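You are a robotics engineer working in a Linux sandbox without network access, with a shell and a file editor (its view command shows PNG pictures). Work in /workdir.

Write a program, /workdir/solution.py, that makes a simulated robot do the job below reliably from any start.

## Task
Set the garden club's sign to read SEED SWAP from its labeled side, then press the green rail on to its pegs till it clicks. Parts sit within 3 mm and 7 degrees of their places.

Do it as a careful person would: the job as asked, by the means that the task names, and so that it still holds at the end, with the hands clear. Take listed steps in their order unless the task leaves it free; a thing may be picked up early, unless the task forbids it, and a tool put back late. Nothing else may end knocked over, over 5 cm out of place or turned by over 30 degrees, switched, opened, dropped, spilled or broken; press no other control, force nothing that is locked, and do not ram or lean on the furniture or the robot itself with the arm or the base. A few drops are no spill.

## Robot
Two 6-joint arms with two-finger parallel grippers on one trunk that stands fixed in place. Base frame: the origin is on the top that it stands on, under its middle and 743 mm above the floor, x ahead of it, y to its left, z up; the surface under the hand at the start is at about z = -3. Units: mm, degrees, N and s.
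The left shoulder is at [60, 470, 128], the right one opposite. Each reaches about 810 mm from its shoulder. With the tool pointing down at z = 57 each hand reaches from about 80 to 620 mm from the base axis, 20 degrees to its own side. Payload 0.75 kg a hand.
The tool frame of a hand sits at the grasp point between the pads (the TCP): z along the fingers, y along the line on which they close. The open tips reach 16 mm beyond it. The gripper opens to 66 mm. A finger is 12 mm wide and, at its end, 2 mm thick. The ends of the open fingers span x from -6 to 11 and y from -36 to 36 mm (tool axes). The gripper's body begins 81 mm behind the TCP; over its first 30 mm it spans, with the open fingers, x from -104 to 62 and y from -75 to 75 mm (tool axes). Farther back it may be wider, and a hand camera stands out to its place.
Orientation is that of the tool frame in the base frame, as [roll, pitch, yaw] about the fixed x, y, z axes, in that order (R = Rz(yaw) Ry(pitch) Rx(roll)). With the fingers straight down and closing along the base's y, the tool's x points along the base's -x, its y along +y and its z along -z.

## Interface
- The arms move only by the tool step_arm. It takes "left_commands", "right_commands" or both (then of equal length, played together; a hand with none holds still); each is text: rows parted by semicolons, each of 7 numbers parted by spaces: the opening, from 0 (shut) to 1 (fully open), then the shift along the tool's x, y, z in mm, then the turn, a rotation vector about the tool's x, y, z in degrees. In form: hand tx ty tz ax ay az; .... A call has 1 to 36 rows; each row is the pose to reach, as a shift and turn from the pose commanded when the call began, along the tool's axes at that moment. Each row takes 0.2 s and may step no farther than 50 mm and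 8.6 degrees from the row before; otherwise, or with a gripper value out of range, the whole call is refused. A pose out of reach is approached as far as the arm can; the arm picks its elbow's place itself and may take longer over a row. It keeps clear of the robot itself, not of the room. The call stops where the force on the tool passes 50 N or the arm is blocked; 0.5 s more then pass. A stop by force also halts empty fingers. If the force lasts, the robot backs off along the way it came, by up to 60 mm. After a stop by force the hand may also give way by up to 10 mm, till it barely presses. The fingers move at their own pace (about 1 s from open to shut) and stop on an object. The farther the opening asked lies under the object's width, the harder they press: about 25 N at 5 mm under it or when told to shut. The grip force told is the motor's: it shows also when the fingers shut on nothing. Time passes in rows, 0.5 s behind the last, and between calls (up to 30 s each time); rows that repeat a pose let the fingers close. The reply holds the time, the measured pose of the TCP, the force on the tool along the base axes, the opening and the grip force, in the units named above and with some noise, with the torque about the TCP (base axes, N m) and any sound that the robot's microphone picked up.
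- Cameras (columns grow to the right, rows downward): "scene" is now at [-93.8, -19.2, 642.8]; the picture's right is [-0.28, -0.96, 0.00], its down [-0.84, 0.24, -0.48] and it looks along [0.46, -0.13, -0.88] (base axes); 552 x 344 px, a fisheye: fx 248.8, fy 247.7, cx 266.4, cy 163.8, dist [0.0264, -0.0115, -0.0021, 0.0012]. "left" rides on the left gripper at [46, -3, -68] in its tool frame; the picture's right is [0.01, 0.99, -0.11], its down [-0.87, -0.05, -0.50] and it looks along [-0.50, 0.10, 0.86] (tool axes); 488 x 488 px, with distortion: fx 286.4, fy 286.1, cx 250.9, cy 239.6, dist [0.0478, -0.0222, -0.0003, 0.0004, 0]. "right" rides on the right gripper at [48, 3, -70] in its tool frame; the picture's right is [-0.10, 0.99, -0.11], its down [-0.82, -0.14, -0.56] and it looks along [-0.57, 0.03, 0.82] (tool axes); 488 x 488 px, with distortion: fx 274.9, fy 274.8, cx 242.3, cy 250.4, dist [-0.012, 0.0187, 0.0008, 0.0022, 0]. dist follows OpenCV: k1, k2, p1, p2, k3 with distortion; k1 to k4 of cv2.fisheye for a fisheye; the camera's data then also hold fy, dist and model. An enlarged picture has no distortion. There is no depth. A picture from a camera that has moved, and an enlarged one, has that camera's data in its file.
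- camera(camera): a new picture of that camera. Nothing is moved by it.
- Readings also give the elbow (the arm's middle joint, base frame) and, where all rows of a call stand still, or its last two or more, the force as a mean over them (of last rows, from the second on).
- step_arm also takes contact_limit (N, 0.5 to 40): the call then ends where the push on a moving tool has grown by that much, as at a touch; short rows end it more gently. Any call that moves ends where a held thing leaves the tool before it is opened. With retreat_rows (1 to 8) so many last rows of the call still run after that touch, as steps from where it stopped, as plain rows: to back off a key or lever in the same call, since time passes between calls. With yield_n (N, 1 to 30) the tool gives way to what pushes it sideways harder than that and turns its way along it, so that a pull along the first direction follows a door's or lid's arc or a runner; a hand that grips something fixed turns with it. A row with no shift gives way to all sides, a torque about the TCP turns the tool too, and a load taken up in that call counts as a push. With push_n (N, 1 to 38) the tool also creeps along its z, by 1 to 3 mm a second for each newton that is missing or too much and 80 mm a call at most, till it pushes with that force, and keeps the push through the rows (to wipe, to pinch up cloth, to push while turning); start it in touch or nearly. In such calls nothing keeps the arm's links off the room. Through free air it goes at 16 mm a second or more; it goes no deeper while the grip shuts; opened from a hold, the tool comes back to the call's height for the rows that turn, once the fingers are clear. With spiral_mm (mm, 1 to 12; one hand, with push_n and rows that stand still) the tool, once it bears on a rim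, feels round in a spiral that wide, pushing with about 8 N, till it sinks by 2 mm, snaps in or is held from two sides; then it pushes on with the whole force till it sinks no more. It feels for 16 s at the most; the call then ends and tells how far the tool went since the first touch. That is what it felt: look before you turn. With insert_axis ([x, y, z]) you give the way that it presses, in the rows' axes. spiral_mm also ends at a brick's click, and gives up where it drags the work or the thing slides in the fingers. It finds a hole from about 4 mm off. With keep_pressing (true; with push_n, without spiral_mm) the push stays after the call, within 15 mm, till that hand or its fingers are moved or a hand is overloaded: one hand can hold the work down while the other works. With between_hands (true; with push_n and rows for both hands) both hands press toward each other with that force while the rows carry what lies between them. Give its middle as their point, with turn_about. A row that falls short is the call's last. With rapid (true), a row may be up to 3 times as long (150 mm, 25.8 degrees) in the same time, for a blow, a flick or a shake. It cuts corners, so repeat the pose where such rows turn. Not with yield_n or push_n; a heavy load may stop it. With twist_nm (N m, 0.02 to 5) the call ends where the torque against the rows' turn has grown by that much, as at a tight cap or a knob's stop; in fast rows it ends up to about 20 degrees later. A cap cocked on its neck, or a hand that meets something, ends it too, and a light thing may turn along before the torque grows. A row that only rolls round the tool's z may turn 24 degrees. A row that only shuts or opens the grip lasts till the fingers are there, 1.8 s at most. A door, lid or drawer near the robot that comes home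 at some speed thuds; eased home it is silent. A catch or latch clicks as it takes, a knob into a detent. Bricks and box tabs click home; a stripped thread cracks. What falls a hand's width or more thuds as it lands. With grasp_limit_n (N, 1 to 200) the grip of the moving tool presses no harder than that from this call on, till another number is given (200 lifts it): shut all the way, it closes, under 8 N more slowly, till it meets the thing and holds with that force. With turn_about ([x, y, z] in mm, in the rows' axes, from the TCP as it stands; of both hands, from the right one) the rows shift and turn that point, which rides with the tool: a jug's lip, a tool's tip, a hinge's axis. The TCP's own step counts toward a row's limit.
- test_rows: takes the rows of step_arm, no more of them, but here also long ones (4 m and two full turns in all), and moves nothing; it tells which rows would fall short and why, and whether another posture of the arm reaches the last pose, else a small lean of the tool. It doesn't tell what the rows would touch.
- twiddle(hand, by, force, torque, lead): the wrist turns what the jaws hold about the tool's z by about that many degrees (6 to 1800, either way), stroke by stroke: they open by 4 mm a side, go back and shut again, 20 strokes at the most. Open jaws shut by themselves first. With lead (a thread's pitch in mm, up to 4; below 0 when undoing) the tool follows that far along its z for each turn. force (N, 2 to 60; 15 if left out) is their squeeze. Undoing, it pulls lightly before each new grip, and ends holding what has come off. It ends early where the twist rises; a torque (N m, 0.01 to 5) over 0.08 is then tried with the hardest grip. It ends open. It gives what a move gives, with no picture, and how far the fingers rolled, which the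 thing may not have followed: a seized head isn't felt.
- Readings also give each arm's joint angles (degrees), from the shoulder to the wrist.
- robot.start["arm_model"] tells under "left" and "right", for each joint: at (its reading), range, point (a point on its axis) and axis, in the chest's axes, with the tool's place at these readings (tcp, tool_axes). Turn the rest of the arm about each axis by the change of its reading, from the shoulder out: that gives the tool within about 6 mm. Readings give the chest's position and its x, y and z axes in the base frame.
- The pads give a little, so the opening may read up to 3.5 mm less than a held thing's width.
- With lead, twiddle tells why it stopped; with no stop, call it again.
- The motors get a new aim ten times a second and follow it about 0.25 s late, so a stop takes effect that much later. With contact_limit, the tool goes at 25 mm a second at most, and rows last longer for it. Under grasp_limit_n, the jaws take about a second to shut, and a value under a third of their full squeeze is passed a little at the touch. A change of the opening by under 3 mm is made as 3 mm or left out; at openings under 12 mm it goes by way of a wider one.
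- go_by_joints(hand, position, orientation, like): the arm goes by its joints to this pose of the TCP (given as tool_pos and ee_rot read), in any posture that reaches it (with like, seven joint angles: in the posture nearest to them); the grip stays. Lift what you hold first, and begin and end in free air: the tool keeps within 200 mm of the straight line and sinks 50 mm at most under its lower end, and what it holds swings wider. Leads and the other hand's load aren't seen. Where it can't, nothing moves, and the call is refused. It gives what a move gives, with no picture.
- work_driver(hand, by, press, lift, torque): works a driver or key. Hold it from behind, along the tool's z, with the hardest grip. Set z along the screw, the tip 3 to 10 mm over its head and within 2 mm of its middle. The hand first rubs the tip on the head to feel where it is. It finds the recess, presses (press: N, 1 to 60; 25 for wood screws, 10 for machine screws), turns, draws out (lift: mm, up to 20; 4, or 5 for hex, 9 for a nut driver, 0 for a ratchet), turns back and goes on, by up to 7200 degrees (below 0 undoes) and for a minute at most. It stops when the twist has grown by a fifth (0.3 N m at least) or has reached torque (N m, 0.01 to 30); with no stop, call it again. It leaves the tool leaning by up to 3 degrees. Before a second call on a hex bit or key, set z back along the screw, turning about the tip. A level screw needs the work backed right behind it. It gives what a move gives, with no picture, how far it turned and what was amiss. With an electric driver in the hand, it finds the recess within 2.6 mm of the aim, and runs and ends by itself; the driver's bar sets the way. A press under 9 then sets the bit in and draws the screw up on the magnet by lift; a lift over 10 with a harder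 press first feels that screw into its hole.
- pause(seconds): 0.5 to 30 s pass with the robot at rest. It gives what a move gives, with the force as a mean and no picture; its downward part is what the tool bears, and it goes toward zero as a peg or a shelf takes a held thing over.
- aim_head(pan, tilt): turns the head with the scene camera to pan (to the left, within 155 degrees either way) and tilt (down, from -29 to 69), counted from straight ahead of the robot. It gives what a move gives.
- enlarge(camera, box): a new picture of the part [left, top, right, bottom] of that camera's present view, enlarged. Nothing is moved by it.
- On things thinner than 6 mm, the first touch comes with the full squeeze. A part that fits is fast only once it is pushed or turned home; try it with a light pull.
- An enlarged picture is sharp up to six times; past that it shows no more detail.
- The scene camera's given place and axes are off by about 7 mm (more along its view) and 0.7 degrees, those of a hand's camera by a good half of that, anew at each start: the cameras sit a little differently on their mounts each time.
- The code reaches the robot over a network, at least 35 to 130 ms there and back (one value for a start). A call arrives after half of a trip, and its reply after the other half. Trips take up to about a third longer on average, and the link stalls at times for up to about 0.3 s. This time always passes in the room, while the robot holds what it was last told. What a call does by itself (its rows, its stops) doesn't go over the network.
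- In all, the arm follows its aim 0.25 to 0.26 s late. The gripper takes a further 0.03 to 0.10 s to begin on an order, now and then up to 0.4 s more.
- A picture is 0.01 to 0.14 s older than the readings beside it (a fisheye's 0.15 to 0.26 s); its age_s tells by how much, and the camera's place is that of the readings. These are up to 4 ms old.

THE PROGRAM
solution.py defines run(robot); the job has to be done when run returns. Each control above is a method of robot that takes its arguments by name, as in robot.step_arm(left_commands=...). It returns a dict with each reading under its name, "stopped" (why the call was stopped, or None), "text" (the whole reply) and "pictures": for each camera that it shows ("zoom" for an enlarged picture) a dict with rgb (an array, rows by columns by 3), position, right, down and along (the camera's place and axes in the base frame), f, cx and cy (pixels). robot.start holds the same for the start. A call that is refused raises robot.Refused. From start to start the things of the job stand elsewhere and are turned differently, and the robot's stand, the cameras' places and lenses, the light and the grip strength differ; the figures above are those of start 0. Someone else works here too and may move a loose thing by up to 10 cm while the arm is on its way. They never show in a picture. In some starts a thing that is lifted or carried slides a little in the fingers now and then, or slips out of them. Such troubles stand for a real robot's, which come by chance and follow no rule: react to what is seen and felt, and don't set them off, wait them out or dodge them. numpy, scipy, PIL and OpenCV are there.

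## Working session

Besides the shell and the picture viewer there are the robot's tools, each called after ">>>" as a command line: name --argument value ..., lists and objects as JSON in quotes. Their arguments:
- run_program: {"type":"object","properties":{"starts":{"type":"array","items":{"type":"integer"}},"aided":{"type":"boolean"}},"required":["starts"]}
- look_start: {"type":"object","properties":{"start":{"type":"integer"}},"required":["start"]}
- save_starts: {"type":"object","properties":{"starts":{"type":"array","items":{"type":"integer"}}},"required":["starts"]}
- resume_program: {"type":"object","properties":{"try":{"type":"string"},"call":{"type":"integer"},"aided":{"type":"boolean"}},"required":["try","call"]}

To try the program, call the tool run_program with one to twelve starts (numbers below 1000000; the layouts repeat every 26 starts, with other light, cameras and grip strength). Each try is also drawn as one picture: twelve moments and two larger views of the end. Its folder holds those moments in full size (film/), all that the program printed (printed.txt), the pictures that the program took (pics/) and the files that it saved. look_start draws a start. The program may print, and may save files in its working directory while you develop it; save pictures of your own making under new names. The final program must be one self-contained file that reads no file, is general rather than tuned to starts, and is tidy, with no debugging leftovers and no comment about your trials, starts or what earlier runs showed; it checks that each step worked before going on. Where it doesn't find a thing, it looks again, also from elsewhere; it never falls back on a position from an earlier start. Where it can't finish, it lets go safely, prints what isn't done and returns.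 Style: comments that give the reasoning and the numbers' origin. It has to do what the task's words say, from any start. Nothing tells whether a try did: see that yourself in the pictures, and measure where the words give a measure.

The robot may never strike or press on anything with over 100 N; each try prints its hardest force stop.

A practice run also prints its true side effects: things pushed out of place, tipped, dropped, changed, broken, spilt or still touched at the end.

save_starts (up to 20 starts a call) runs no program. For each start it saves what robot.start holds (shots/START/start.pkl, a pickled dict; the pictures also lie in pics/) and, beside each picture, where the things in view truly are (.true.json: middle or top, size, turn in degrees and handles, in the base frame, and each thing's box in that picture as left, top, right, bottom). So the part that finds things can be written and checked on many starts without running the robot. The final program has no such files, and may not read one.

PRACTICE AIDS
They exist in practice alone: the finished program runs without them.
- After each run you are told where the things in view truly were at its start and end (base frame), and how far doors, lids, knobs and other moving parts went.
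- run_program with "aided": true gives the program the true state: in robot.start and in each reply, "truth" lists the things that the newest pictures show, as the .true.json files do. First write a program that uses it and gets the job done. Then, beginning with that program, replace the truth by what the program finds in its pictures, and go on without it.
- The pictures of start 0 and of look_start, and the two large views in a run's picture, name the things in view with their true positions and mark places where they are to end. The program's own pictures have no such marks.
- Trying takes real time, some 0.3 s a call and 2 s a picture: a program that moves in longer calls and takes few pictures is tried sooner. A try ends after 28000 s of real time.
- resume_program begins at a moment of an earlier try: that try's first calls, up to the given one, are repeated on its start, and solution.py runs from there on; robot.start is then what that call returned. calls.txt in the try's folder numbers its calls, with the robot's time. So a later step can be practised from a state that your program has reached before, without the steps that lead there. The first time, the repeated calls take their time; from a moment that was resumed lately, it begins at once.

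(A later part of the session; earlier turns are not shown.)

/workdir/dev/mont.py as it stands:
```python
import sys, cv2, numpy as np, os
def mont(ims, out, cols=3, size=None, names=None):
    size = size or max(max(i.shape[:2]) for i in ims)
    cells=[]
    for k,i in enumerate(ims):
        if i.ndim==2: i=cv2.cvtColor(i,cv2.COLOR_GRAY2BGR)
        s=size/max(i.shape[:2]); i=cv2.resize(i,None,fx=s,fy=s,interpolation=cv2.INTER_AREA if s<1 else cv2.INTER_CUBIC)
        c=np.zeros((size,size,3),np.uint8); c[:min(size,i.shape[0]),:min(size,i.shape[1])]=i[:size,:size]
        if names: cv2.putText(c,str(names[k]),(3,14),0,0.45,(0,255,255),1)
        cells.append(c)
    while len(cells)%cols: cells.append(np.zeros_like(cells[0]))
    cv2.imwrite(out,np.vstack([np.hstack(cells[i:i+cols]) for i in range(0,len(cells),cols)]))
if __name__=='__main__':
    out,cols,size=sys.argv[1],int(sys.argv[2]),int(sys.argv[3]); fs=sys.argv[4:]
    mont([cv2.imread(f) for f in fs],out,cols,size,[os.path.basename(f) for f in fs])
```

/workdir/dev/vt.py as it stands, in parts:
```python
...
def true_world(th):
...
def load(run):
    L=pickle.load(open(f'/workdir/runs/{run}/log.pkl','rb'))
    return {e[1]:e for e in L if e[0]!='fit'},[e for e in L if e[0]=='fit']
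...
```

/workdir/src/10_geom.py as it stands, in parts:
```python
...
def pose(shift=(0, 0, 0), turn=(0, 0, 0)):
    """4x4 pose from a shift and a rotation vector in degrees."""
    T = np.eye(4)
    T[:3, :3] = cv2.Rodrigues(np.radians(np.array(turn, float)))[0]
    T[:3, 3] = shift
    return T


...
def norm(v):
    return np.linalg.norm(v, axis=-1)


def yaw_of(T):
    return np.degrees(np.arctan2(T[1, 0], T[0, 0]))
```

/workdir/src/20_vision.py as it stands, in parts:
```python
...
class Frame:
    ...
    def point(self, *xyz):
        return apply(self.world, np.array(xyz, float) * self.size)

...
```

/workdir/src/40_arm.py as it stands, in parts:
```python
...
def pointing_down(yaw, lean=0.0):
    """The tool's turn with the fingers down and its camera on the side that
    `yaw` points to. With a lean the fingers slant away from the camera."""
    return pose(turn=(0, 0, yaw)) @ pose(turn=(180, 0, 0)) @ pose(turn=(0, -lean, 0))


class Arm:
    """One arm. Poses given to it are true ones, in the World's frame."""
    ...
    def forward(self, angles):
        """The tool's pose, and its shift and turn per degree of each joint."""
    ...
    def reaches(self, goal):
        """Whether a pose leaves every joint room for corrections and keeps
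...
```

```bash
cd /workdir && cat dev/mk.sh dev/hooks.py dev/x1.py dev/vt.py dev/t3.py; ls dev/hooks2.py
```

```text
#!/bin/bash
# mk.sh [experiment.py] : practice build with logging hooks
cd /workdir; cat src/[0-8]*.py ${1:-src/90_run.py} dev/hooks.py > solution.py; [ -f dev/hooks2.py ] && cat dev/hooks2.py >> solution.py; python3 -c "import ast;ast.parse(open('solution.py').read())"


# ---- development hooks (not part of the final program)
import pickle as _pk, copy as _cp, time as _tm, traceback as _tb
np.set_printoptions(precision=2, suppress=True, linewidth=200)
_LOG = []; _N = [0, 0]; _TR = {}
def _draw(m, z=1.5):
    im=cv2.resize(m.view.rgb[...,::-1].clip(0,255).astype(np.uint8),None,fx=z,fy=z,interpolation=cv2.INTER_CUBIC)
    cs,_=cv2.findContours((cv2.resize(m.view.clear,None,fx=z,fy=z)>0.5).astype(np.uint8),cv2.RETR_LIST,cv2.CHAIN_APPROX_SIMPLE); cv2.drawContours(im,cs,-1,(255,128,0),1)
    uv=m.view.project(m.points())[0]; e=m.misses()
    for p,f,o,x in zip(uv,m.found,m.outline,e):
        if not (o or f): continue
        c=((0,255,0) if abs(x)<0.6 else (0,255,255) if abs(x)<1.5 else (255,0,255)) if f else (0,0,255)
        cv2.circle(im,tuple(int(round(k)) for k in np.clip(((p+.5)*z-.5)*16,-1e6,1e6)),14,c,-1,cv2.LINE_AA,4)
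    return im
_view_init = View.__init__
def _vi(self, picture, frame):
    _view_init(self, picture, frame); self.picture = picture; self.call = _N[0]
View.__init__ = _vi
def _state(f, frames):
    return dict(cls=type(f).__name__, local=f.local.copy(), size=f.size, parent=None if f.parent is None else frames.index(f.parent), stand=getattr(f,'is_stand',None))
_fit_init = Fit.__init__
def _fi(self, views, bodies, free, *a, **k):
    _fit_init(self, views, bodies, free, *a, **k)
    frames = list(bodies)
    for f in list(bodies) + [v.frame for v in views] + list(free):
        while f is not None:
            if f not in frames: frames.append(f)
            f = f.parent
    _LOG.append(('fit', _N[0], dict(frames=[_state(f, frames) for f in frames], n=len(bodies), free={frames.index(f): v for f, v in free.items()},
        views=[(v.call, frames.index(v.frame), np.packbits(v.clear > 0)) for v in views], support=self.support())))
    for m in self.matches: cv2.imwrite(f'fit_{m.view.call:03d}.jpg', _draw(m), [1, 88])
Fit.__init__ = _fi
class _Robot:
    def __init__(s, r): s._r = r; s.start = r.start; s.Refused = r.Refused
    def __getattr__(s, n):
        def call(**k):
            r = getattr(s._r, n)(**k); _N[0] += 1
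            keep = dict(r); keep['pictures'] = {c: dict(p, rgb=cv2.imencode('.png', p['rgb'])[1]) for c, p in r.get('pictures', {}).items()}
            _LOG.append((n, _N[0], k, keep))
            for t in r.get('truth', []): _TR[t['name']] = t
            if r.get('stopped'): print('  [%d] STOPPED' % _N[0], r['stopped'])
            for l in r['text'].split('\n'):
                if n in ('step_arm', 'pause', 'go_by_joints') and not l.startswith(('time', 'left_', 'right_', 'chest', 'head', 'left joints', 'right joints')): print('  [%d] >>' % _N[0], l)
            return r
        return call
def dbg(*a): print('  [%d]' % _N[0], *a)
_run = run
def run(robot):
    _LOG.append(('start', 0, {}, robot.start)); t0 = _tm.process_time()
    try: _run(_Robot(robot))
    except Exception: _tb.print_exc(); print(_tb.format_exc()); raise
    finally:
        _pk.dump(_LOG, open('log.pkl', 'wb')); print('cpu %.0f s' % (_tm.process_time() - t0) + ' ' * 2500 + '.')
def look(arm, w, anchor, span=0, held=None, zoom=None):
    views=[arm.view()]+([arm.view(zoom)] if zoom is not None else [])
    T0=arm.pose
    if span: arm.hand.local = arm.eye.world @ pose(turn=swing_to_match(views[0], w.bodies, span)) @ inv(arm.eye.local)
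    free={arm.hand:[8,8,8,3,3,3]}
    free.update({b:sliding(2,.5) for b in w.racks+[w.rail] if b is not anchor}); free.update({t:sliding(.3,1.5) for t in w.tiles})
    keep={b:b.local for b in w.bodies}
    fit=Fit(views,w.bodies,free)
    for b in keep: b.local=keep[b]
    arm.bend=arm.solve(arm.pose,arm.angles)-arm.angles
    dbg(arm.name,'look',gap(T0,arm.pose),'%.2f %d'%fit.support(*w.family(anchor)),'bend',arm.bend,'lag',arm.lag.ravel())

def run(robot):
    arms=[Arm(robot,'left'),Arm(robot,'right')]
    for a in arms:
        e=a.eye.local; dbg(a.calibrate(), twist(inv(e)@a.eye.local))
        a.go_to_rest(); dbg(a.aim-a.angles)
    w=World(robot); w.survey()
    dbg('scale',w.scale, _TR['sign stand']['size'][0]/420)
    for b in w.racks+[w.rail]: dbg(b.local[:3,3],yaw_of(b.local))
    for a in arms:
        h=max(w.holders,key=lambda h:h.local[1,3]*a.side)
        for d,z,lean in ((86,200,25),(60,190,20),(30,190,15),(0,190,10)):
            T=pose(h.point(0,d,z))@pointing_down(yaw_of(h.local)+90,lean)
            if a.reaches(T): break
        dbg('far',d)
        a.swing(T); look(a,w,h,8,zoom=corners(*h.tiles))
        for body,x,zs in ((h,56,(170,105)),(w.stand,75,(170,90))):
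            yaw=yaw_of(body.local)+(180 if a.side>0 else 0)
            a.swing(pose(body.point(-x*a.side,0,zs[0]))@pointing_down(yaw,10)); look(a,w,body,6)
            a.opening=30
            T=pose(body.point(-x*a.side,0,zs[1]))@pointing_down(yaw,10)
            a.move(T); look(a,w,body); dbg('off',gap(T,a.pose))
            a.move(T); look(a,w,body,zoom=np.array([body.point(-x*a.side+d,0,26) for d in (-60,60)])); dbg('off',gap(T,a.pose))
            a.opening=66
            a.move(raised(T,80))
        a.swing(a.rest)
import glob,pickle,json,time
exec(''.join(open(f).read() for f in sorted(glob.glob('/workdir/src/[1-8]*.py'))))
from mont import mont
np.set_printoptions(precision=2,suppress=True,linewidth=200)
def undist(p):
    if 'dist' not in p: return p
    p=dict(p); K=np.array([[p['f'],0,p['cx']],[0,p['fy'],p['cy']],[0,0,1]]); K2=K.copy(); K2[1,1]=K[0,0]
    p['rgb']=cv2.undistort(p['rgb'],K,p['dist'],None,K2); del p['dist']; return p
def draw(m,z=2):
    im=cv2.resize(m.view.rgb[...,::-1].clip(0,255).astype(np.uint8),None,fx=z,fy=z,interpolation=cv2.INTER_CUBIC)
    cs,_=cv2.findContours((cv2.resize(m.view.clear,None,fx=z,fy=z)>0.5).astype(np.uint8),cv2.RETR_LIST,cv2.CHAIN_APPROX_SIMPLE); cv2.drawContours(im,cs,-1,(255,128,0),1)
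    uv=m.view.project(m.points())[0]; e=m.misses()
    for p,f,o,x in zip(uv,m.found,m.outline,e):
        if not (o or f): continue
        c=((0,255,0) if abs(x)<0.6 else (0,255,255) if abs(x)<1.5 else (255,0,255)) if f else (0,0,255)
        cv2.circle(im,tuple(int(round(k)) for k in ((p+.5)*z-.5)*16),16,c,-1,cv2.LINE_AA,4)
    return im
def tool(r,h):
    T=pose(r[h+'_tool_pos']); T[:3,:3]=Rotation.from_euler('xyz',r[h+'_ee_rot'],degrees=True).as_matrix(); return T
def true_world(th):
    s=np.mean([t['size'][0]/{'sign stand':420,'top rail':420,'letter holder':290}[t['name']] for t in th if 'tile' not in t['name']])
    z0=np.mean([t['foot_top_z'][0] for t in th if 'tile' not in t['name']]); B=[]
    for t in th:
        if 'tile' in t['name']: continue
        b=Rail() if 'rail' in t['name'] else Rack('stand' in t['name']); b.size=s; b.local=pose([*t['centre'][:2],z0],[0,0,t['yaw']]); B.append(b)
    B.sort(key=lambda b:(isinstance(b,Rail),not getattr(b,'is_stand',0),-b.local[1,3]))
    for h in B[1:3]:
        for k in range(5):
            t=Tile(s); h.take(t,k,False); B.append(t)
    return B
def load(run):
    L=pickle.load(open(f'/workdir/runs/{run}/log.pkl','rb'))
    return {e[1]:e for e in L if e[0]!='fit'},[e for e in L if e[0]=='fit']
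def getpic(calls,n):
    p=dict(list(calls[n][3]['pictures'].values())[0]); p['rgb']=cv2.imdecode(p['rgb'],1); return p
def rebuild(calls,e):
    d=e[2]; fr=[]
    for f in d['frames']:
        b={'Rack':lambda:Rack(f['stand']),'Tile':lambda:Tile(1),'Rail':Rail,'Frame':Frame}[f['cls']](); b.local=f['local'].copy(); b.size=f['size']; fr.append(b)
    for b,f in zip(fr,d['frames']):
        b.parent=None if f['parent'] is None else fr[f['parent']]
        if isinstance(b,Tile) and isinstance(b.parent,Rack):
            b.slot=int(np.argmin(abs(np.array(b.parent.slots)*b.size-b.local[0,3]))); b.turned=b.local[0,0]<0; b.parent.tiles[b.slot]=b
    views=[]
    for n,k,c in d['views']:
        v=View(getpic(calls,n),fr[k]); v.clear=np.unpackbits(c)[:v.clear.size].reshape(v.clear.shape).astype(np.float32); v.call=n; views.append(v)
    return views,fr[:d['n']],{fr[k]:v for k,v in d['free'].items()}
from vt import *
S={}
for run in ('005_start0','005_start3','005_start5'):
    calls,fits=load(run); th=calls[0][3]['truth']
    for e in fits:
        if e[1] not in (11,14,34): continue
        views,B,free=rebuild(calls,e); Fit(views,B,free,(4,3))
        for t in B[4:]:
            c=t.point(0,0,32); tt=min((x for x in th if 'tile' in x['name']),key=lambda x:norm(np.array(x['centre'])-c))
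            sg=1 if tt['yaw']<0 else -1
            if (e[1]==11)!=(sg>0): continue
            Z,X=np.mgrid[63.75:0:-.5,-18.75:19:.5]
            P=apply(t.world,np.stack([X*sg,0*X-4*sg,Z],-1)*t.size)
            for v in (views[1:3] if e[1]==11 else views[1:]):
                if v.shows(v.project(P)[0]).mean()>.98: S.setdefault(tt['name'][7].upper(),[]).append(v.colours(P))
pickle.dump(S,open('../tmp/letters.pkl','wb'))
rows=[np.hstack((S[k]+[S[k][0]*0]*8)[:8]) for k in sorted(S)]
cv2.imwrite('../tmp/a.png',np.hstack([np.vstack(rows[:4]),np.vstack(rows[4:])])[...,::-1])ls: cannot access 'dev/hooks2.py': No such file or directory
```

View /workdir/tmp/a.png

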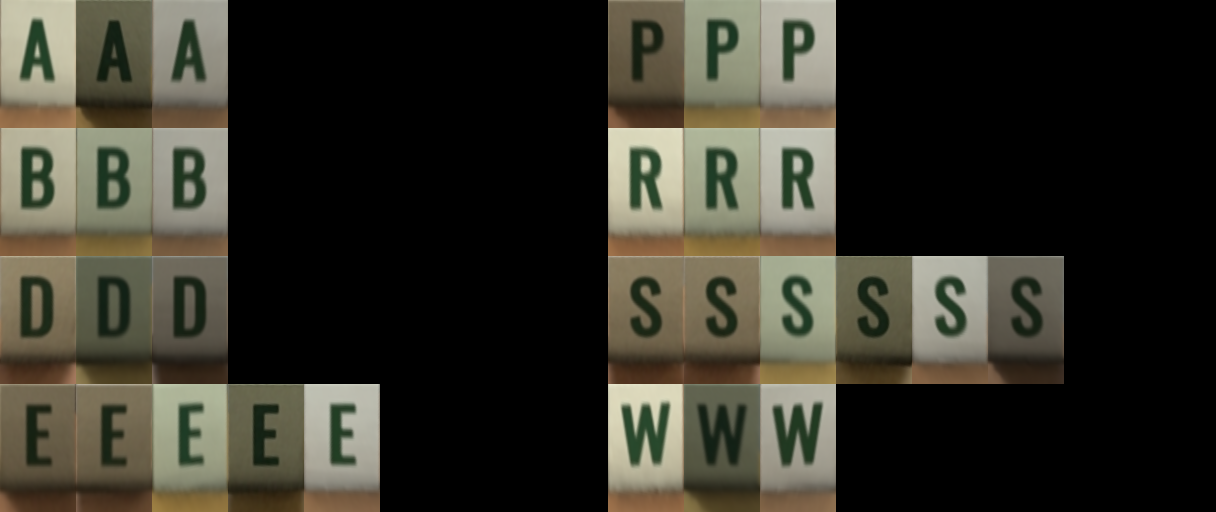

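View /workdir/start0/pics/000_scene.png

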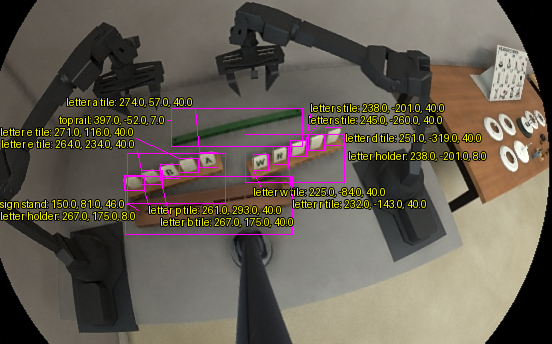

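```bash
cd /workdir && ls runs/005_start0 runs/005_start0/film && cat runs/005_start0/printed.txt | cut -c1-250 && cat runs/005_start0/calls.txt | cut -c1-120 | head -70; cat dev/mont.py dev/ba.py; python3 -c "
import json
print(json.dumps(json.load(open('shots/0/pics/000_scene.true.json')))[:4000])"
```

```text
runs/005_start0:
calls.txt
film
film.png
fit_001.jpg
fit_003.jpg
fit_007.jpg
fit_008.jpg
fit_009.jpg
fit_010.jpg
fit_011.jpg
fit_013.jpg
fit_014.jpg
fit_016.jpg
fit_018.jpg
fit_020.jpg
fit_021.jpg
fit_024.jpg
fit_026.jpg
fit_028.jpg
fit_029.jpg
fit_033.jpg
fit_034.jpg
fit_036.jpg
fit_038.jpg
fit_040.jpg
fit_041.jpg
fit_044.jpg
fit_046.jpg
fit_048.jpg
fit_049.jpg
log.pkl
pics
printed.txt
solution.py

runs/005_start0/film:
00_0s.png
01_6s.png
02_6s.png
03_20s.png
04_26s.png
05_31s.png
06_37s.png
07_44s.png
08_50s.png
09_61s.png
10_67s.png
11_68s.png
  [1] True [-3.97  1.05 -1.75 -0.33 -0.67 -0.06]
  [2] [-0.19 -0.81  0.07 -0.1  -0.12 -0.15]
  [3] True [-0.06 -2.27  2.5  -0.03  0.33  0.54]
  [4] [-0.25 -0.94  0.19 -0.01 -0.21 -0.18]
  [11] scale 1.0324199318582212 1.0547619047619048
  [11] [153.86  72.92  -3.  ] -95.88015787261338
  [11] [267.68 163.66  -3.  ] -87.24277174163063
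  [11] [ 236.85 -204.6    -3.  ] -84.01610174213948
  [11] [392.15 -59.23  -3.  ] -90.1473683301849
  [11] far 86
  [14] left look [ -3.86 -13.03  -8.84   2.94  -3.4   -2.15] 0.89 610 bend [ 3.4   1.17 -1.11 -4.12 -1.07  0.98] lag [ 0.09 -0.16  0.5   0.3   0.25  0.17  0.14  0.7   0.86  0.3   0.25  0.17]
  [16] left look [ 2.32 -4.15 -6.33  1.22 -0.55 -0.18] 0.99 271 bend [ 4.42  2.64 -1.49 -5.5  -1.74  2.09] lag [ 0.07 -0.16 -0.05  0.3   0.25  0.18  0.14  1.02  0.86  0.17  0.14  0.17]
  [18] left look [ 0.6  -1.34  2.76 -0.07 -0.13  0.32] 0.96 272 bend [ 4.57  2.55 -1.97 -5.67 -1.37  2.69] lag [ 0.07 -0.25 -0.05  0.3   0.25  0.18  0.13  1.02  0.86  0.17  0.14  0.17]
  [18] off [ 0.59 -1.3   2.25 -0.   -0.07  0.33]
  [21] left look [ 0.79 -0.43  1.37  0.08  0.38 -0.1 ] 0.98 592 bend [ 4.37  2.78 -2.53 -5.43 -0.68  2.36] lag [ 0.07 -0.25 -0.01  0.34  0.25  0.18  0.13  1.02  0.86  0.17  0.14  0.62]
  [21] off [ 1.03 -0.53  1.61  0.07  0.4   0.32]
  [24] left look [ 9.08  3.76 -4.89  0.13 -0.37  0.1 ] 0.96 346 bend [ 2.78  2.92 -1.74 -5.56 -1.52  0.81] lag [ 0.09 -0.01 -0.01  0.34  0.25  0.07  0.13  1.12  1.02  0.04  0.14  0.62]
  [26] left look [ 2.27 -2.45  0.69  0.18  0.59 -0.01] 0.97 357 bend [ 2.22  3.62 -2.71 -4.9  -0.8  -0.01] lag [-0.03 -0.01 -0.07  0.34  0.25  0.07  0.13  1.12  1.02  0.04 -0.1   0.21]
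  [26] off [ 1.78 -3.08  0.49  0.01  0.45 -0.51]
  [29] left look [-0.14  0.58 -0.25  0.04 -0.66  0.12] 0.98 710 bend [ 2.63  3.42 -2.43 -5.77 -1.12  0.92] lag [-0.03 -0.01 -0.07  0.34  0.25  0.2   0.13  1.12  1.02  0.04  0.02  0.21]
  [29] off [-0.3   0.96 -0.32  0.15 -0.63 -0.02]
  [31] far 86
  [34] right look [-5.38 -5.98 -2.    0.05  0.66 -1.27] 0.90 620 bend [-0.55 -1.51  2.84  0.64 -1.    0.47] lag [ 0.08 -0.14  0.5   0.3   0.3   0.17  0.14  0.7   0.76  0.3   0.25  0.17]
  [36] right look [ 4.35  4.74  4.06 -0.22  0.18 -0.32] 0.97 285 bend [-0.39 -0.29  0.95  0.52 -0.12  1.11] lag [ 0.08 -0.14  0.23  0.3   0.3   0.17  0.14  1.05  0.76 -0.02  0.37  0.17]
  [38] right look [ 0.94  1.56  1.44  0.28  0.04 -0.18] 0.97 301 bend [-0.44 -0.2   0.59  0.77 -0.02  1.15] lag [ 0.08 -0.14 -0.11  0.1   0.3   0.17  0.11  1.05  0.76 -0.02  0.17  0.17]
  [38] off [-0.2   1.02 -0.13  0.3   0.26 -0.33]
  [41] right look [-0.61 -0.35  0.05 -0.23  0.1   0.22] 0.97 606 bend [-0.34 -0.17  0.53  0.64  0.26  1.12] lag [ 0.08 -0.14 -0.11  0.1   0.15  0.17  0.11  1.01  0.76 -0.02  0.17  0.17]
  [41] off [-0.91 -0.57  0.32 -0.28  0.17  0.24]
  [44] right look [ 3.58 -6.86 -3.55  0.48 -0.7  -0.16] 0.94 322 bend [-0.7  -1.69  3.5   0.07 -1.79  0.97] lag [-0.01 -0.14 -0.11  0.1   0.17  0.23  0.16  0.93  0.99 -0.02  0.17  0.17]
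  [46] right look [ 1.6   3.67  0.14 -0.3   0.21  0.03] 0.98 354 bend [-0.88 -0.8   2.04  0.28 -0.88  0.69] lag [-0.01 -0.28 -0.11  0.33  0.17  0.23  0.16  0.93  0.99 -0.02  0.14  0.17]
  [46] off [ 2.29  3.53 -1.03 -0.46  0.02  0.11]
  [49] right look [-0.26 -0.32 -0.05 -0.29 -0.34 -0.19] 0.97 689 bend [-0.67 -0.74  1.92 -0.25 -0.61  1.29] lag [-0.01 -0.28 -0.05  0.36  0.17  0.04  0.16  1.86  0.99 -0.02  0.17  0.17]
  [49] off [-0.27 -0.75 -7.4  -1.17 -0.17 -0.37]
cpu 5 s                                                                                                                                                                                                                                                   
1 0.1 s enlarge
2 2.1 s go_by_joints
3 2.3 s enlarge
4 4.4 s go_by_joints
5 5.7 s aim_head
6 5.9 s camera
7 6.0 s enlarge
8 7.4 s enlarge
9 7.5 s enlarge
10 7.7 s enlarge
11 7.8 s enlarge
12 15.3 s step_arm
13 15.5 s enlarge
14 15.6 s enlarge
15 20.4 s step_arm
16 20.5 s enlarge
17 22.1 s step_arm
18 22.3 s enlarge
19 23.4 s step_arm
20 23.6 s enlarge
21 23.7 s enlarge
22 25.5 s step_arm
23 27.4 s step_arm
24 27.5 s enlarge
25 29.3 s step_arm
26 29.4 s enlarge
27 30.6 s step_arm
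28 30.8 s enlarge
29 30.9 s enlarge
30 32.9 s step_arm
31 37.2 s step_arm
32 44.5 s step_arm
33 44.6 s enlarge
34 44.8 s enlarge
35 49.4 s step_arm
36 49.6 s enlarge
37 51.4 s step_arm
38 51.5 s enlarge
39 52.6 s step_arm
40 52.8 s enlarge
41 52.9 s enlarge
42 54.7 s step_arm
43 57.6 s step_arm
44 57.7 s enlarge
45 59.5 s step_arm
46 59.6 s enlarge
47 60.7 s step_arm
48 60.9 s enlarge
49 61.0 s enlarge
50 63.0 s step_arm
51 67.5 s step_arm
import sys, cv2, numpy as np, os
def mont(ims, out, cols=3, size=None, names=None):
    size = size or max(max(i.shape[:2]) for i in ims)
    cells=[]
    for k,i in enumerate(ims):
        if i.ndim==2: i=cv2.cvtColor(i,cv2.COLOR_GRAY2BGR)
        s=size/max(i.shape[:2]); i=cv2.resize(i,None,fx=s,fy=s,interpolation=cv2.INTER_AREA if s<1 else cv2.INTER_CUBIC)
        c=np.zeros((size,size,3),np.uint8); c[:min(size,i.shape[0]),:min(size,i.shape[1])]=i[:size,:size]
        if names: cv2.putText(c,str(names[k]),(3,14),0,0.45,(0,255,255),1)
        cells.append(c)
    while len(cells)%cols: cells.append(np.zeros_like(cells[0]))
    cv2.imwrite(out,np.vstack([np.hstack(cells[i:i+cols]) for i in range(0,len(cells),cols)]))
if __name__=='__main__':
    out,cols,size=sys.argv[1],int(sys.argv[2]),int(sys.argv[3]); fs=sys.argv[4:]
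    mont([cv2.imread(f) for f in fs],out,cols,size,[os.path.basename(f) for f in fs])
import sys,vt
from vt import *
G=vars(vt)
PAR=[('TILE',0),('TILE',1),('TILE',2),('STAND',0),('STAND',1),('STAND',2),('HOLDER',0),('HOLDER',1),('HOLDER',2),('RAIL',0),('RAIL',1),('RAIL',2),('POST',0),('POST',1),('POST',2),('SLOT',0),('SLOT',1),('CHAMFER',None),('PEG_X',None),('HOLE_RADIUS',None),('STAND_SLOTS','o'),('STAND_FLOOR',None)]
def mids():
    out={}
    for k,b in dict(S=Rack(True),H=Rack(False),T=Tile(1),R=Rail()).items():
        u,i=np.unique(b.edges[:,6],return_inverse=True); out[k]=(u,np.array([b.edges[i==j,:3].mean(0) for j in range(len(u))]))
    return out
M0=mids();DM=[]
for n,i in PAR:
    old=G[n]
    G[n]=old+.1 if i is None else tuple(x+.1*np.sign(x) for x in old) if i=='o' else tuple(x+.1*(j==i) for j,x in enumerate(old))
    M=mids(); DM.append({k:(M[k][1]-M0[k][1])/.1 for k in M}); G[n]=old
def key(b): return 'T' if isinstance(b,Tile) else 'R' if isinstance(b,Rail) else 'S' if b.is_stand else 'H'
HH=np.eye(len(PAR));gg=np.zeros(len(PAR))
for run in sys.argv[1:]:
    calls,fits=load(run); H=np.eye(len(PAR))*.3;g=np.zeros(len(PAR));n=0
    for e in {e[1]:e for e in fits}.values():
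        if e[2]['n']<5 or e[1]<=7: continue
        views,B,free=rebuild(calls,e)
        F=Fit(views,B,free,(4,3))
        if F.support()[0]<0.8: continue
        n+=1;A=0;b=0
        for m in F.matches:
            r=m.misses();J=m.slopes(F.frames)*F.spread;Jg=[];loc=m.local.copy()
            for dm,(pn,_) in zip(DM,PAR):
                d=np.zeros_like(loc)
                for i,bd in enumerate(B):
                    s=m.owner==i;k=key(bd); d[s]=dm[k][np.searchsorted(M0[k][0],m.edge[s])]*bd.size
                    if pn=='STAND_FLOOR' and getattr(bd.parent,'is_stand',0): d[s]=[0,0,1]
                m.local=loc+d*.1;Jg.append((r-m.misses())/.1)
            m.local=loc;J=np.c_[J,np.array(Jg).T];w=m.found*(m.trust==1)/(1+(r/1.5)**2)**2
            A=A+J.T@(J*w[:,None]);b=b+J.T@(w*r)
        k=len(F.spread);X=np.linalg.solve(A[:k,:k]+np.eye(k),np.c_[A[:k,k:],b[:k]])
        H+=A[k:,k:]-A[k:,:k]@X[:,:-1];g+=b[k:]-A[k:,:k]@X[:,-1]
    print(run,n,np.linalg.solve(H,g));HH+=H;gg+=g
for (n,i),d,s in zip(PAR,np.linalg.solve(HH,gg),np.sqrt(np.diag(np.linalg.inv(HH)))):
    print(n,i,'%.2f +-%.2f'%((G[n] if i is None else 33 if i=='o' else G[n][i])+d,s),end='; ')
{"time_s": 0.0, "things": [{"name": "sign stand", "centre": [150.0, 81.0, 46.0], "size": [443.0, 76.0, 98.0], "yaw": -96.0, "tilt": 0, "foot_top_z": [-3.0, 95.0], "box": [125, 176, 292, 234]}, {"name": "letter p tile", "centre": [261.0, 293.0, 40.0], "size": [40.0, 8.0, 67.0], "yaw": 93.0, "tilt": 0, "foot_top_z": [6.0, 73.0], "box": [124, 175, 144, 190]}, {"name": "letter e tile", "centre": [264.0, 234.0, 40.0], "size": [40.0, 8.0, 67.0], "yaw": 93.0, "tilt": 0, "foot_top_z": [6.0, 73.0], "box": [141, 170, 162, 184]}, {"name": "letter s tile", "centre": [245.0, -260.0, 40.0], "size": [40.0, 8.0, 67.0], "yaw": 98.0,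 "tilt": 0, "foot_top_z": [6.0, 73.0], "box": [308, 134, 324, 150]}, {"name": "letter w tile", "centre": [225.0, -84.0, 40.0], "size": [40.0, 8.0, 67.0], "yaw": -82.0, "tilt": 0, "foot_top_z": [6.0, 73.0], "box": [253, 154, 268, 170]}, {"name": "letter d tile", "centre": [251.0, -319.0, 40.0], "size": [40.0, 8.0, 67.0], "yaw": 96.0, "tilt": 0, "foot_top_z": [6.0, 73.0], "box": [325, 127, 341, 145]}, {"name": "letter s tile", "centre": [238.0, -201.0, 40.0], "size": [40.0, 8.0, 67.0], "yaw": 96.0, "tilt": 0, "foot_top_z": [6.0, 73.0], "box": [290, 140, 306, 156]}, {"name": "letter a tile", "centre": [274.0, 57.0, 40.0], "size": [40.0, 8.0, 67.0], "yaw": -88.0, "tilt": 0, "foot_top_z": [6.0, 73.0], "box": [199, 152, 217, 167]}, {"name": "letter e tile", "centre": [271.0, 116.0, 40.0], "size": [40.0, 8.0, 67.0], "yaw": 92.0, "tilt": 0, "foot_top_z": [6.0, 73.0], "box": [179, 158, 198, 172]}, {"name": "top rail", "centre": [397.0, -52.0, 7.0], "size": [443.0, 23.0, 19.0], "yaw": -90.0, "tilt": 0, "foot_top_z": [-3.0, 16.0], "box": [171, 108, 302, 146]}, {"name": "letter r tile", "centre": [232.0, -143.0, 40.0], "size": [40.0, 8.0, 67.0], "yaw": -84.0, "tilt": 0, "foot_top_z": [6.0, 73.0], "box": [273, 146, 288, 164]}, {"name": "letter b tile", "centre": [267.0, 175.0, 40.0], "size": [40.0, 8.0, 67.0], "yaw": -87.0, "tilt": 0, "foot_top_z": [6.0, 73.0], "box": [160, 164, 179, 178]}, {"name": "letter holder", "centre": [238.0, -201.0, 8.0], "size": [306.0, 59.0, 21.0], "yaw": -84.0, "tilt": 0, "foot_top_z": [-3.0, 19.0], "box": [245, 134, 344, 182]}, {"name": "letter holder", "centre": [267.0, 175.0, 8.0], "size": [306.0, 59.0, 21.0], "yaw": -87.0, "tilt": 0, "foot_top_z": [-3.0, 19.0], "box": [127, 153, 225, 203]}]}
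```

```bash
cd /workdir && python3 dev/mont.py tmp/b.png 3 560 runs/005_start0/fit_0{16,20,21,24,28,29}.jpg
```

```text
(no output)
```

View /workdir/tmp/b.png

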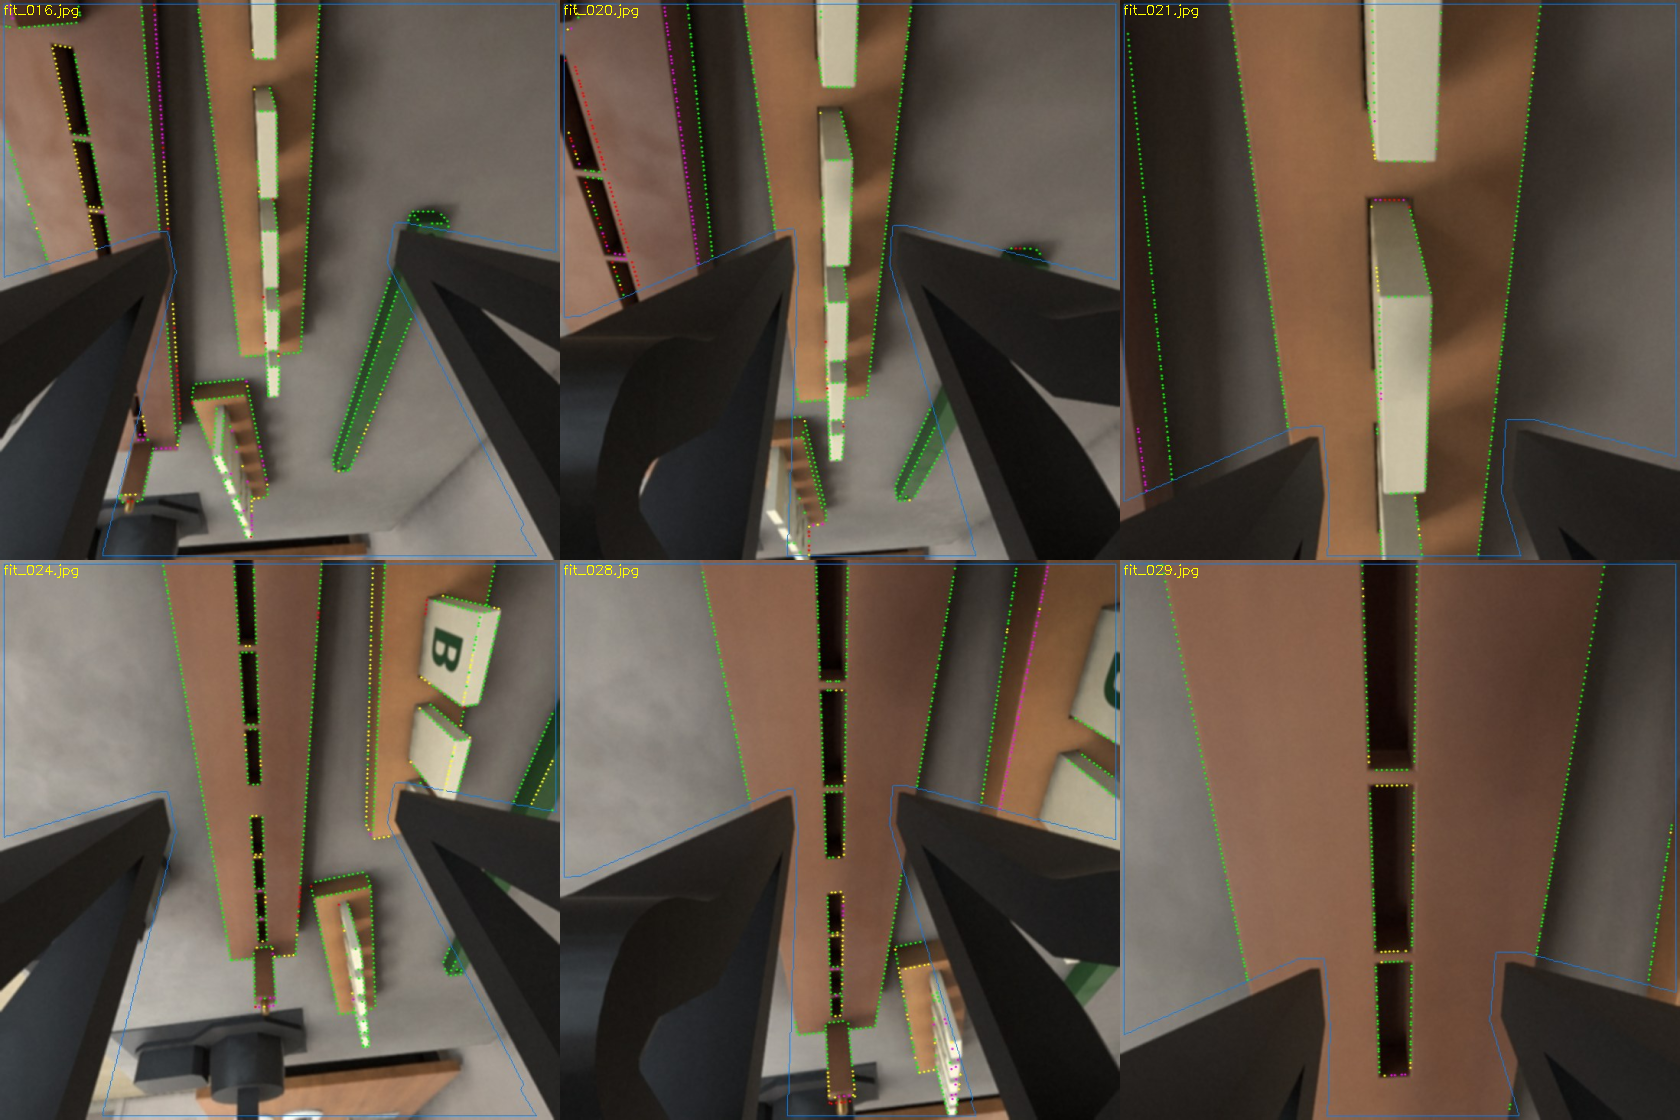

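```bash
cd /workdir/dev && cat > t4.py <<'E'
from vt import *
class R: pass
for s in range(16):
    r=R(); r.start=pickle.load(open(f'../shots/{s}/start.pkl','rb'))
    th=json.load(open(f'../shots/{s}/pics/000_scene.true.json'))['things']
    B=true_world(th); arms=[Arm(r,'left'),Arm(r,'right')]
    if s==0: print(arms[0].limits.T, arms[0].pivots, arms[0].axes, arms[0].model_tool)
    out=''
    for b in B[:3]:
        if yaw_of(b.local)>0: b.local=b.local@pose(turn=(0,0,180))
        out+=' | (%4d,%4d) '%tuple(b.local[:2,3])
        for k,x in enumerate(b.slots):
            for a in arms:
                c=0
                for bit,side in ((1,180),(2,0)):
                    if any(all(a.reaches(pose(b.point(x,0,z))@pointing_down(yaw_of(b.local)+side,lean)) for z in (62,185)) for lean in (0,)): c+=bit
                out+=(' lcL' if a.side>0 else ' drR')[c]
            out+=','
    print('%2d'%s,out, ' rail',B[3].local[:2,3].round(),round(yaw_of(B[3].local)))
E
python3 t4.py
```

```text
[[-175. -104.    2. -175. -105. -175.]
 [ 175.   70.  178.  175.  126.  175.]] [[ 59.91 470.01  79.9 ]
 [ 59.91 470.01 127.9 ]
 [124.92 391.62 416.3 ]
 [250.45 240.35 453.  ]
 [313.17 164.66 471.4 ]
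 [312.07 165.86 366.7 ]] [[ 0.    0.   -1.  ]
 [ 0.77  0.64  0.  ]
 [ 0.77  0.64  0.  ]
 [-0.63  0.76 -0.18]
 [ 0.77  0.64 -0.  ]
 [ 0.01 -0.01  1.  ]] [[ -1.     0.    -0.01 311.07]
 [  0.     1.     0.01 167.06]
 [  0.01   0.01  -1.   271.7 ]
 [  0.     0.     0.     1.  ]]
 0  | ( 150,  81) L ,L ,L ,L ,Lr,Lr,Lr, r, | ( 267, 175) L ,L ,L ,L ,L , | ( 238,-201)  R, R, R, R, R,  rail [397. -52.] -90
 1  | ( 239,-270)  R, R, R, R, R, R, R, R, | ( 252, 162) L ,L ,L ,L ,L , | ( 348,-260)  R, R, R, R, R,  rail [ 478. -162.] 101
 2  | ( 147, -14) l ,l ,lr,lr,lR, R, R, R, | ( 291, 222) L ,L ,L ,L ,L , | ( 327,-217)  R, R, R, R, R,  rail [402. -80.] 99
 3  | ( 171, -80) L ,Lr,Lr,Lr, r, r, r, r, | ( 325, 140) L ,L ,L ,L ,L , | ( 283,-222)  R, R, R, R, R,  rail [398. -56.] 85
 4  | ( 160,  29) L ,L ,L ,lr,lr,lR, R, R, | ( 269, 259) L ,L ,L ,L ,L , | ( 330,-180)  R, R, R, R, R,  rail [481. 225.] 79
 5  | ( 157, -11) L ,l ,l ,lr,lR, R, R, R, | ( 251, 196) L ,L ,L ,L ,L , | ( 323,-204)  R, R, R, R, R,  rail [409.   7.] 93
 6  | ( 174,  27) l ,l ,l ,l ,lR,lR, R, R, | ( 335, 232) L ,L ,L ,L ,L , | ( 313,-152)  R, R, R, R, R,  rail [495.   0.] -125
 7  | ( 142, -88) lr,lr,lr,lr, R, R, R, R, | ( 291, 178) L ,L ,L ,L ,L , | ( 293,-193)  R, R, R, R, R,  rail [ 389. -146.] -97
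 8  | ( 148, -49) l ,lr,lr,lr, r, R, R, R, | ( 300, 139) L ,L ,L ,L ,L , | ( 312,-282)  R, R, R, R, R,  rail [394. -55.] 89
 9  | ( 120, -22) l ,l ,lr,lR,lR, R, R, R, | ( 244, 229) L ,L ,L ,L ,L , | ( 268,-138) LR, R, R, R, R,  rail [323. 182.] -89
10  | ( 146,  65) L ,L ,L ,L ,Lr,Lr,Lr, r, | ( 296, 167) L ,L ,L ,L ,L , | ( 256,-174)  R, R, R, R, R,  rail [423. 142.] -107
11  | ( 162, -11) l ,l ,lR,lR,lR, R, R, R, | ( 350, 260) L ,L ,L ,L ,L , | ( 339,-169)  R, R, R, R, R,  rail [458. -94.] 86
12  | ( 126, 105) L ,l ,l ,l ,lr,lr,lr,lr, | ( 263, 188) L ,L ,L ,L ,L , | ( 290,-188)  R, R, R, R, R,  rail [406.   0.] -86
13  | ( 119,  33) l ,l ,l ,lr,lr,lR, R, R, | ( 253, 195) L ,L ,L ,L ,L , | ( 246,-204)  R, R, R, R, R,  rail [446.  -9.] -72
14  | ( 117,  37) l ,l ,l ,lr,lr,lr,lr, r, | ( 260, 178) L ,L ,L ,L ,L , | ( 286,-190)  R, R, R, R, R,  rail [381.  -8.] 108
15  | ( 190, -36) L ,L ,Lr,Lr, R, R, R, R, | ( 308, 204) L ,L ,L ,L ,L , | ( 328,-153)  R, R, R, R, R,  rail [446.  26.] -75
```

```bash
cd /workdir/dev && sed -i 's/for z in (62,185)) for lean in (0,))/for z in (62,160)) for lean in LEANS)/; s/^class R: pass/class R: pass\nimport sys; LEANS=eval(sys.argv[1])/; s/if s==0: print.*/pass/' t4.py && python3 t4.py "(-15,0,15)" && python3 t4.py "(-25,-12,0,12,25)"; python3 - <<'E'
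from vt import *
class R: pass
r=R(); r.start=pickle.load(open(f'../shots/0/start.pkl','rb')); a=Arm(r,'left')
for j4 in (2,5,10,15,22,30,40):
    T=a.forward(np.array([0,0,j4,0,0,0.]))[0]; w=T[:3,3]-200*T[:3,2]; print(j4,norm(w-a.pivots[1]))
E
```

```text
 0  | ( 150,  81) L ,L ,L ,Lr,Lr,Lr,Lr,Lr, | ( 267, 175) L ,L ,L ,L ,LR, | ( 238,-201) lR, R, R, R, R,  rail [397. -52.] -90
 1  | ( 239,-270) lR, R, R, R, R, R, R, R, | ( 252, 162) L ,L ,L ,L ,LR, | ( 348,-260)  R, R, R, R, R,  rail [ 478. -162.] 101
 2  | ( 147, -14) L ,lr,lR,lR,lR,lR,lR, R, | ( 291, 222) L ,L ,L ,L ,L , | ( 327,-217)  R, R, R, R, R,  rail [402. -80.] 99
 3  | ( 171, -80) Lr,Lr,Lr,Lr,Lr, r, r, r, | ( 325, 140) L ,L ,L ,L ,LR, | ( 283,-222)  R, R, R, R, R,  rail [398. -56.] 85
 4  | ( 160,  29) L ,L ,Lr,Lr,lR,lR,lR,lR, | ( 269, 259) L ,L ,L ,L ,L , | ( 330,-180)  R, R, R, R, R,  rail [481. 225.] 79
 5  | ( 157, -11) L ,Lr,Lr,lR,lR,lR, R, R, | ( 251, 196) L ,L ,L ,L ,LR, | ( 323,-204)  R, R, R, R, R,  rail [409.   7.] 93
 6  | ( 174,  27) L ,L ,lR,lR,lR,lR,lR, R, | ( 335, 232) L ,L ,L ,L ,L , | ( 313,-152) LR, R, R, R, R,  rail [495.   0.] -125
 7  | ( 142, -88) lr,lr,lr,lR,lR, R, R, R, | ( 291, 178) L ,L ,L ,L ,LR, | ( 293,-193) LR, R, R, R, R,  rail [ 389. -146.] -97
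 8  | ( 148, -49) Lr,Lr,lr,lR,lR,lR, R, R, | ( 300, 139) L ,L ,L ,LR,LR, | ( 312,-282)  R, R, R, R, R,  rail [394. -55.] 89
 9  | ( 120, -22) lr,lR,lR,lR,lR,lR, R, R, | ( 244, 229) L ,L ,L ,L ,L , | ( 268,-138) LR,LR, R, R, R,  rail [323. 182.] -89
10  | ( 146,  65) L ,L ,L ,Lr,Lr,Lr,Lr,Lr, | ( 296, 167) L ,L ,L ,L ,Lr, | ( 256,-174) LR, R, R, R, R,  rail [423. 142.] -107
11  | ( 162, -11) l ,lR,lR,lR,lR,lR,lR, R, | ( 350, 260) L ,L ,L ,L ,L , | ( 339,-169)  R, R, R, R, R,  rail [458. -94.] 86
12  | ( 126, 105) L ,L ,L ,l ,lr,lr,lr,lr, | ( 263, 188) L ,L ,L ,L ,LR, | ( 290,-188) LR, R, R, R, R,  rail [406.   0.] -86
13  | ( 119,  33) l ,l ,lr,lr,lR,lR,lR,lR, | ( 253, 195) L ,L ,L ,L ,LR, | ( 246,-204) lR, R, R, R, R,  rail [446.  -9.] -72
14  | ( 117,  37) L ,l ,lr,lr,lr,lr,lr,lr, | ( 260, 178) L ,L ,L ,L ,LR, | ( 286,-190) LR, R, R, R, R,  rail [381.  -8.] 108
15  | ( 190, -36) L ,Lr,Lr,LR,LR,LR, R, R, | ( 308, 204) L ,L ,L ,L ,LR, | ( 328,-153) LR, R, R, R, R,  rail [446.  26.] -75
 0  | ( 150,  81) L ,L ,Lr,Lr,Lr,Lr,Lr,Lr, | ( 267, 175) L ,L ,L ,LR,LR, | ( 238,-201) LR,lR, R, R, R,  rail [397. -52.] -90
 1  | ( 239,-270) LR, R, R, R, R, R, R, R, | ( 252, 162) L ,L ,L ,LR,LR, | ( 348,-260)  R, R, R, R, R,  rail [ 478. -162.] 101
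 2  | ( 147, -14) Lr,LR,lR,lR,lR,lR,lR,lR, | ( 291, 222) L ,L ,L ,L ,LR, | ( 327,-217) lR, R, R, R, R,  rail [402. -80.] 99
 3  | ( 171, -80) Lr,Lr,Lr,Lr,Lr,Lr, r, r, | ( 325, 140) L ,L ,L ,LR,LR, | ( 283,-222) LR, R, R, R, R,  rail [398. -56.] 85
 4  | ( 160,  29) L ,Lr,LR,LR,LR,LR,lR,lR, | ( 269, 259) L ,L ,L ,L ,L , | ( 330,-180) LR, R, R, R, R,  rail [481. 225.] 79
 5  | ( 157, -11) Lr,Lr,LR,LR,lR,lR,lR, R, | ( 251, 196) L ,L ,L ,LR,LR, | ( 323,-204) LR, R, R, R, R,  rail [409.   7.] 93
 6  | ( 174,  27) L ,LR,LR,LR,lR,lR,lR,lR, | ( 335, 232) L ,L ,L ,L ,Lr, | ( 313,-152) LR,LR, R, R, R,  rail [495.   0.] -125
 7  | ( 142, -88) Lr,LR,lR,lR,lR,lR, R, R, | ( 291, 178) L ,L ,L ,LR,LR, | ( 293,-193) LR, R, R, R, R,  rail [ 389. -146.] -97
 8  | ( 148, -49) Lr,LR,LR,lR,lR,lR,lR, R, | ( 300, 139) L ,L ,L ,LR,LR, | ( 312,-282)  R, R, R, R, R,  rail [394. -55.] 89
 9  | ( 120, -22) lR,lR,lR,lR,lR,lR,lR, R, | ( 244, 229) L ,L ,L ,L ,LR, | ( 268,-138) LR,LR,lR, R, R,  rail [323. 182.] -89
10  | ( 146,  65) L ,L ,Lr,Lr,Lr,Lr,Lr,Lr, | ( 296, 167) L ,L ,L ,Lr,Lr, | ( 256,-174) LR,LR, R, R, R,  rail [423. 142.] -107
11  | ( 162, -11) lR,lR,lR,lR,lR,lR,lR,lR, | ( 350, 260) L ,L ,L ,L ,L , | ( 339,-169) LR, R, R, R, R,  rail [458. -94.] 86
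12  | ( 126, 105) L ,L ,L ,Lr,lr,lr,lR,lR, | ( 263, 188) L ,L ,L ,LR,LR, | ( 290,-188) LR, R, R, R, R,  rail [406.   0.] -86
13  | ( 119,  33) l ,lr,lR,lR,lR,lR,lR,lR, | ( 253, 195) L ,L ,L ,L ,LR, | ( 246,-204) LR,lR, R, R, R,  rail [446.  -9.] -72
14  | ( 117,  37) L ,Lr,Lr,lr,lr,lr,lr,lR, | ( 260, 178) L ,L ,L ,LR,LR, | ( 286,-190) LR, R, R, R, R,  rail [381.  -8.] 108
15  | ( 190, -36) Lr,LR,LR,LR,LR,LR,LR, R, | ( 308, 204) L ,L ,L ,L ,LR, | ( 328,-153) LR,LR, R, R, R,  rail [446.  26.] -75
2 603.5845986548205
5 604.6545779451284
10 605.5168498082768
15 605.2266050653471
22 602.8855045479193
30 597.4572602573018
40 586.5836102797375
```

```bash
cd /workdir/dev && cat > t5.py <<'E'
from vt import *
S=pickle.load(open('../tmp/letters.pkl','rb')); out={}
for k,L in sorted(S.items()):
    acc=[]
    for im in L:
        r=im[12:92,6:70,0]; bg=np.percentile(r,90,axis=1,keepdims=True); v=1-r/bg; v=np.clip(v/np.percentile(v,92),0,1)
        m=v>.5; ys,xs=np.nonzero(m); c=((xs.min()+xs.max())/2,(ys.min()+ys.max())/2)
        acc.append(cv2.getRectSubPix(v.astype(np.float32),(54,66),c)); print(k,(c[0]+6-37.5)/2,63.75-(c[1]+12)/2,np.ptp(ys)/2+.5,end=' | ')
    print()
    a=np.mean(acc,0); out[k]=cv2.resize(a,(18,22),interpolation=cv2.INTER_AREA)>.52
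for i in range(22):
    print(' '.join(''.join('#' if x else '.' for x in (out[k][i] if k=='W' else out[k][i,3:15])) for k in out))
E
python3 t5.py
```

```text
A -0.5 39.0 31.0 | A 0.25 38.25 30.5 | A -0.5 38.75 30.5 | 
B -0.25 39.25 30.5 | B -0.25 39.0 30.0 | B -0.25 38.75 30.5 | 
D -0.5 38.5 30.0 | D 0.0 38.5 30.0 | D 0.0 38.5 30.0 | 
E 0.5 38.25 30.5 | E 0.0 38.25 30.5 | E 0.75 38.5 31.0 | E 0.0 38.5 31.0 | E 0.5 38.75 30.5 | 
P 0.75 38.75 30.5 | P 0.25 39.0 30.0 | P 0.5 38.75 30.5 | 
R 0.0 38.75 30.5 | R 0.0 38.75 30.5 | R 0.0 38.75 30.5 | 
S 0.25 38.5 30.0 | S -0.25 38.5 30.0 | S -0.25 39.0 30.0 | S -0.25 38.5 30.0 | S 0.25 38.75 29.5 | S 0.5 38.5 30.0 | 
W 0.0 39.0 31.0 | W 0.0 38.75 30.5 | W -0.25 38.75 31.5 | 
............ ............ ............ ............ ............ ............ ............ ..................
....####.... .#######.... .#######.... ..########.. .########... .#######.... ...#####.... .##.....##....###.
....####.... .#########.. .#########.. ..########.. .#########.. .#########.. ..########.. .###....###...###.
....####.... .##########. .##########. ..########.. .##########. .#########.. .#########.. .###...####...###.
....####.... .###...####. .###...####. ..###....... .###...####. .###...####. .###...####. .###...####...###.
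...######... .###....###. .###....###. ..###....... .###....###. .###....###. .###...####. .###...####...###.
...######... .###....###. .###....###. ..###....... .###....###. .###....###. .###....###. ..###..####..###..
...######... .###....###. .###....###. ..###....... .###....###. .###....###. .####....... ..###..#####.###..
...######... .###...####. .###....###. ..####...... .###...####. .###...####. .#####...... ..###.######.###..
..#######... .#########.. .###....###. ..#######... .##########. .#########.. ..#####..... ..###.######.###..
..####.###.. .#########.. .###....###. ..#######... .#########.. .#########.. ...#####.... ..###.##########..
..###..###.. .##########. .###....###. ..#######... .########... .########... ....#####... ..#######.######..
..###..###.. .###...####. .###....###. ..####...... .####....... .###..###... .....#####.. ...#####..#####...
..########.. .###....###. .###....###. ..###....... .###........ .###..###... ......#####. ...#####..#####...
.##########. .###....###. .###....###. ..###....... .###........ .###..####.. ..##...####. ...#####..#####...
.##########. .###....###. .###....###. ..###....... .###........ .###...###.. .###....###. ...#####..#####...
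.####..####. .###....###. .###....###. ..###....... .###........ .###...###.. .###....###. ...#####...####...
.###....###. .###....###. .###...####. ..####...... .###........ .###...####. .####..####. ...####....####...
.###....###. .##########. .#########.. ..########.. .###........ .###...####. ..#########. ....###....###....
####....#### .#########.. .#########.. ..########.. .###........ .###....###. ..########.. ....###....###....
.##.....#### .########... .#######.... ..########.. .###........ .###....###. ....#####... ....###.....##....
............ ............ ............ ............ ............ ............ ............ ..................
```

```bash
cd /workdir && python3 dev/mont.py tmp/b.png 3 620 runs/005_start{0,3,5}/fit_008.jpg
```

```text
(no output)
```

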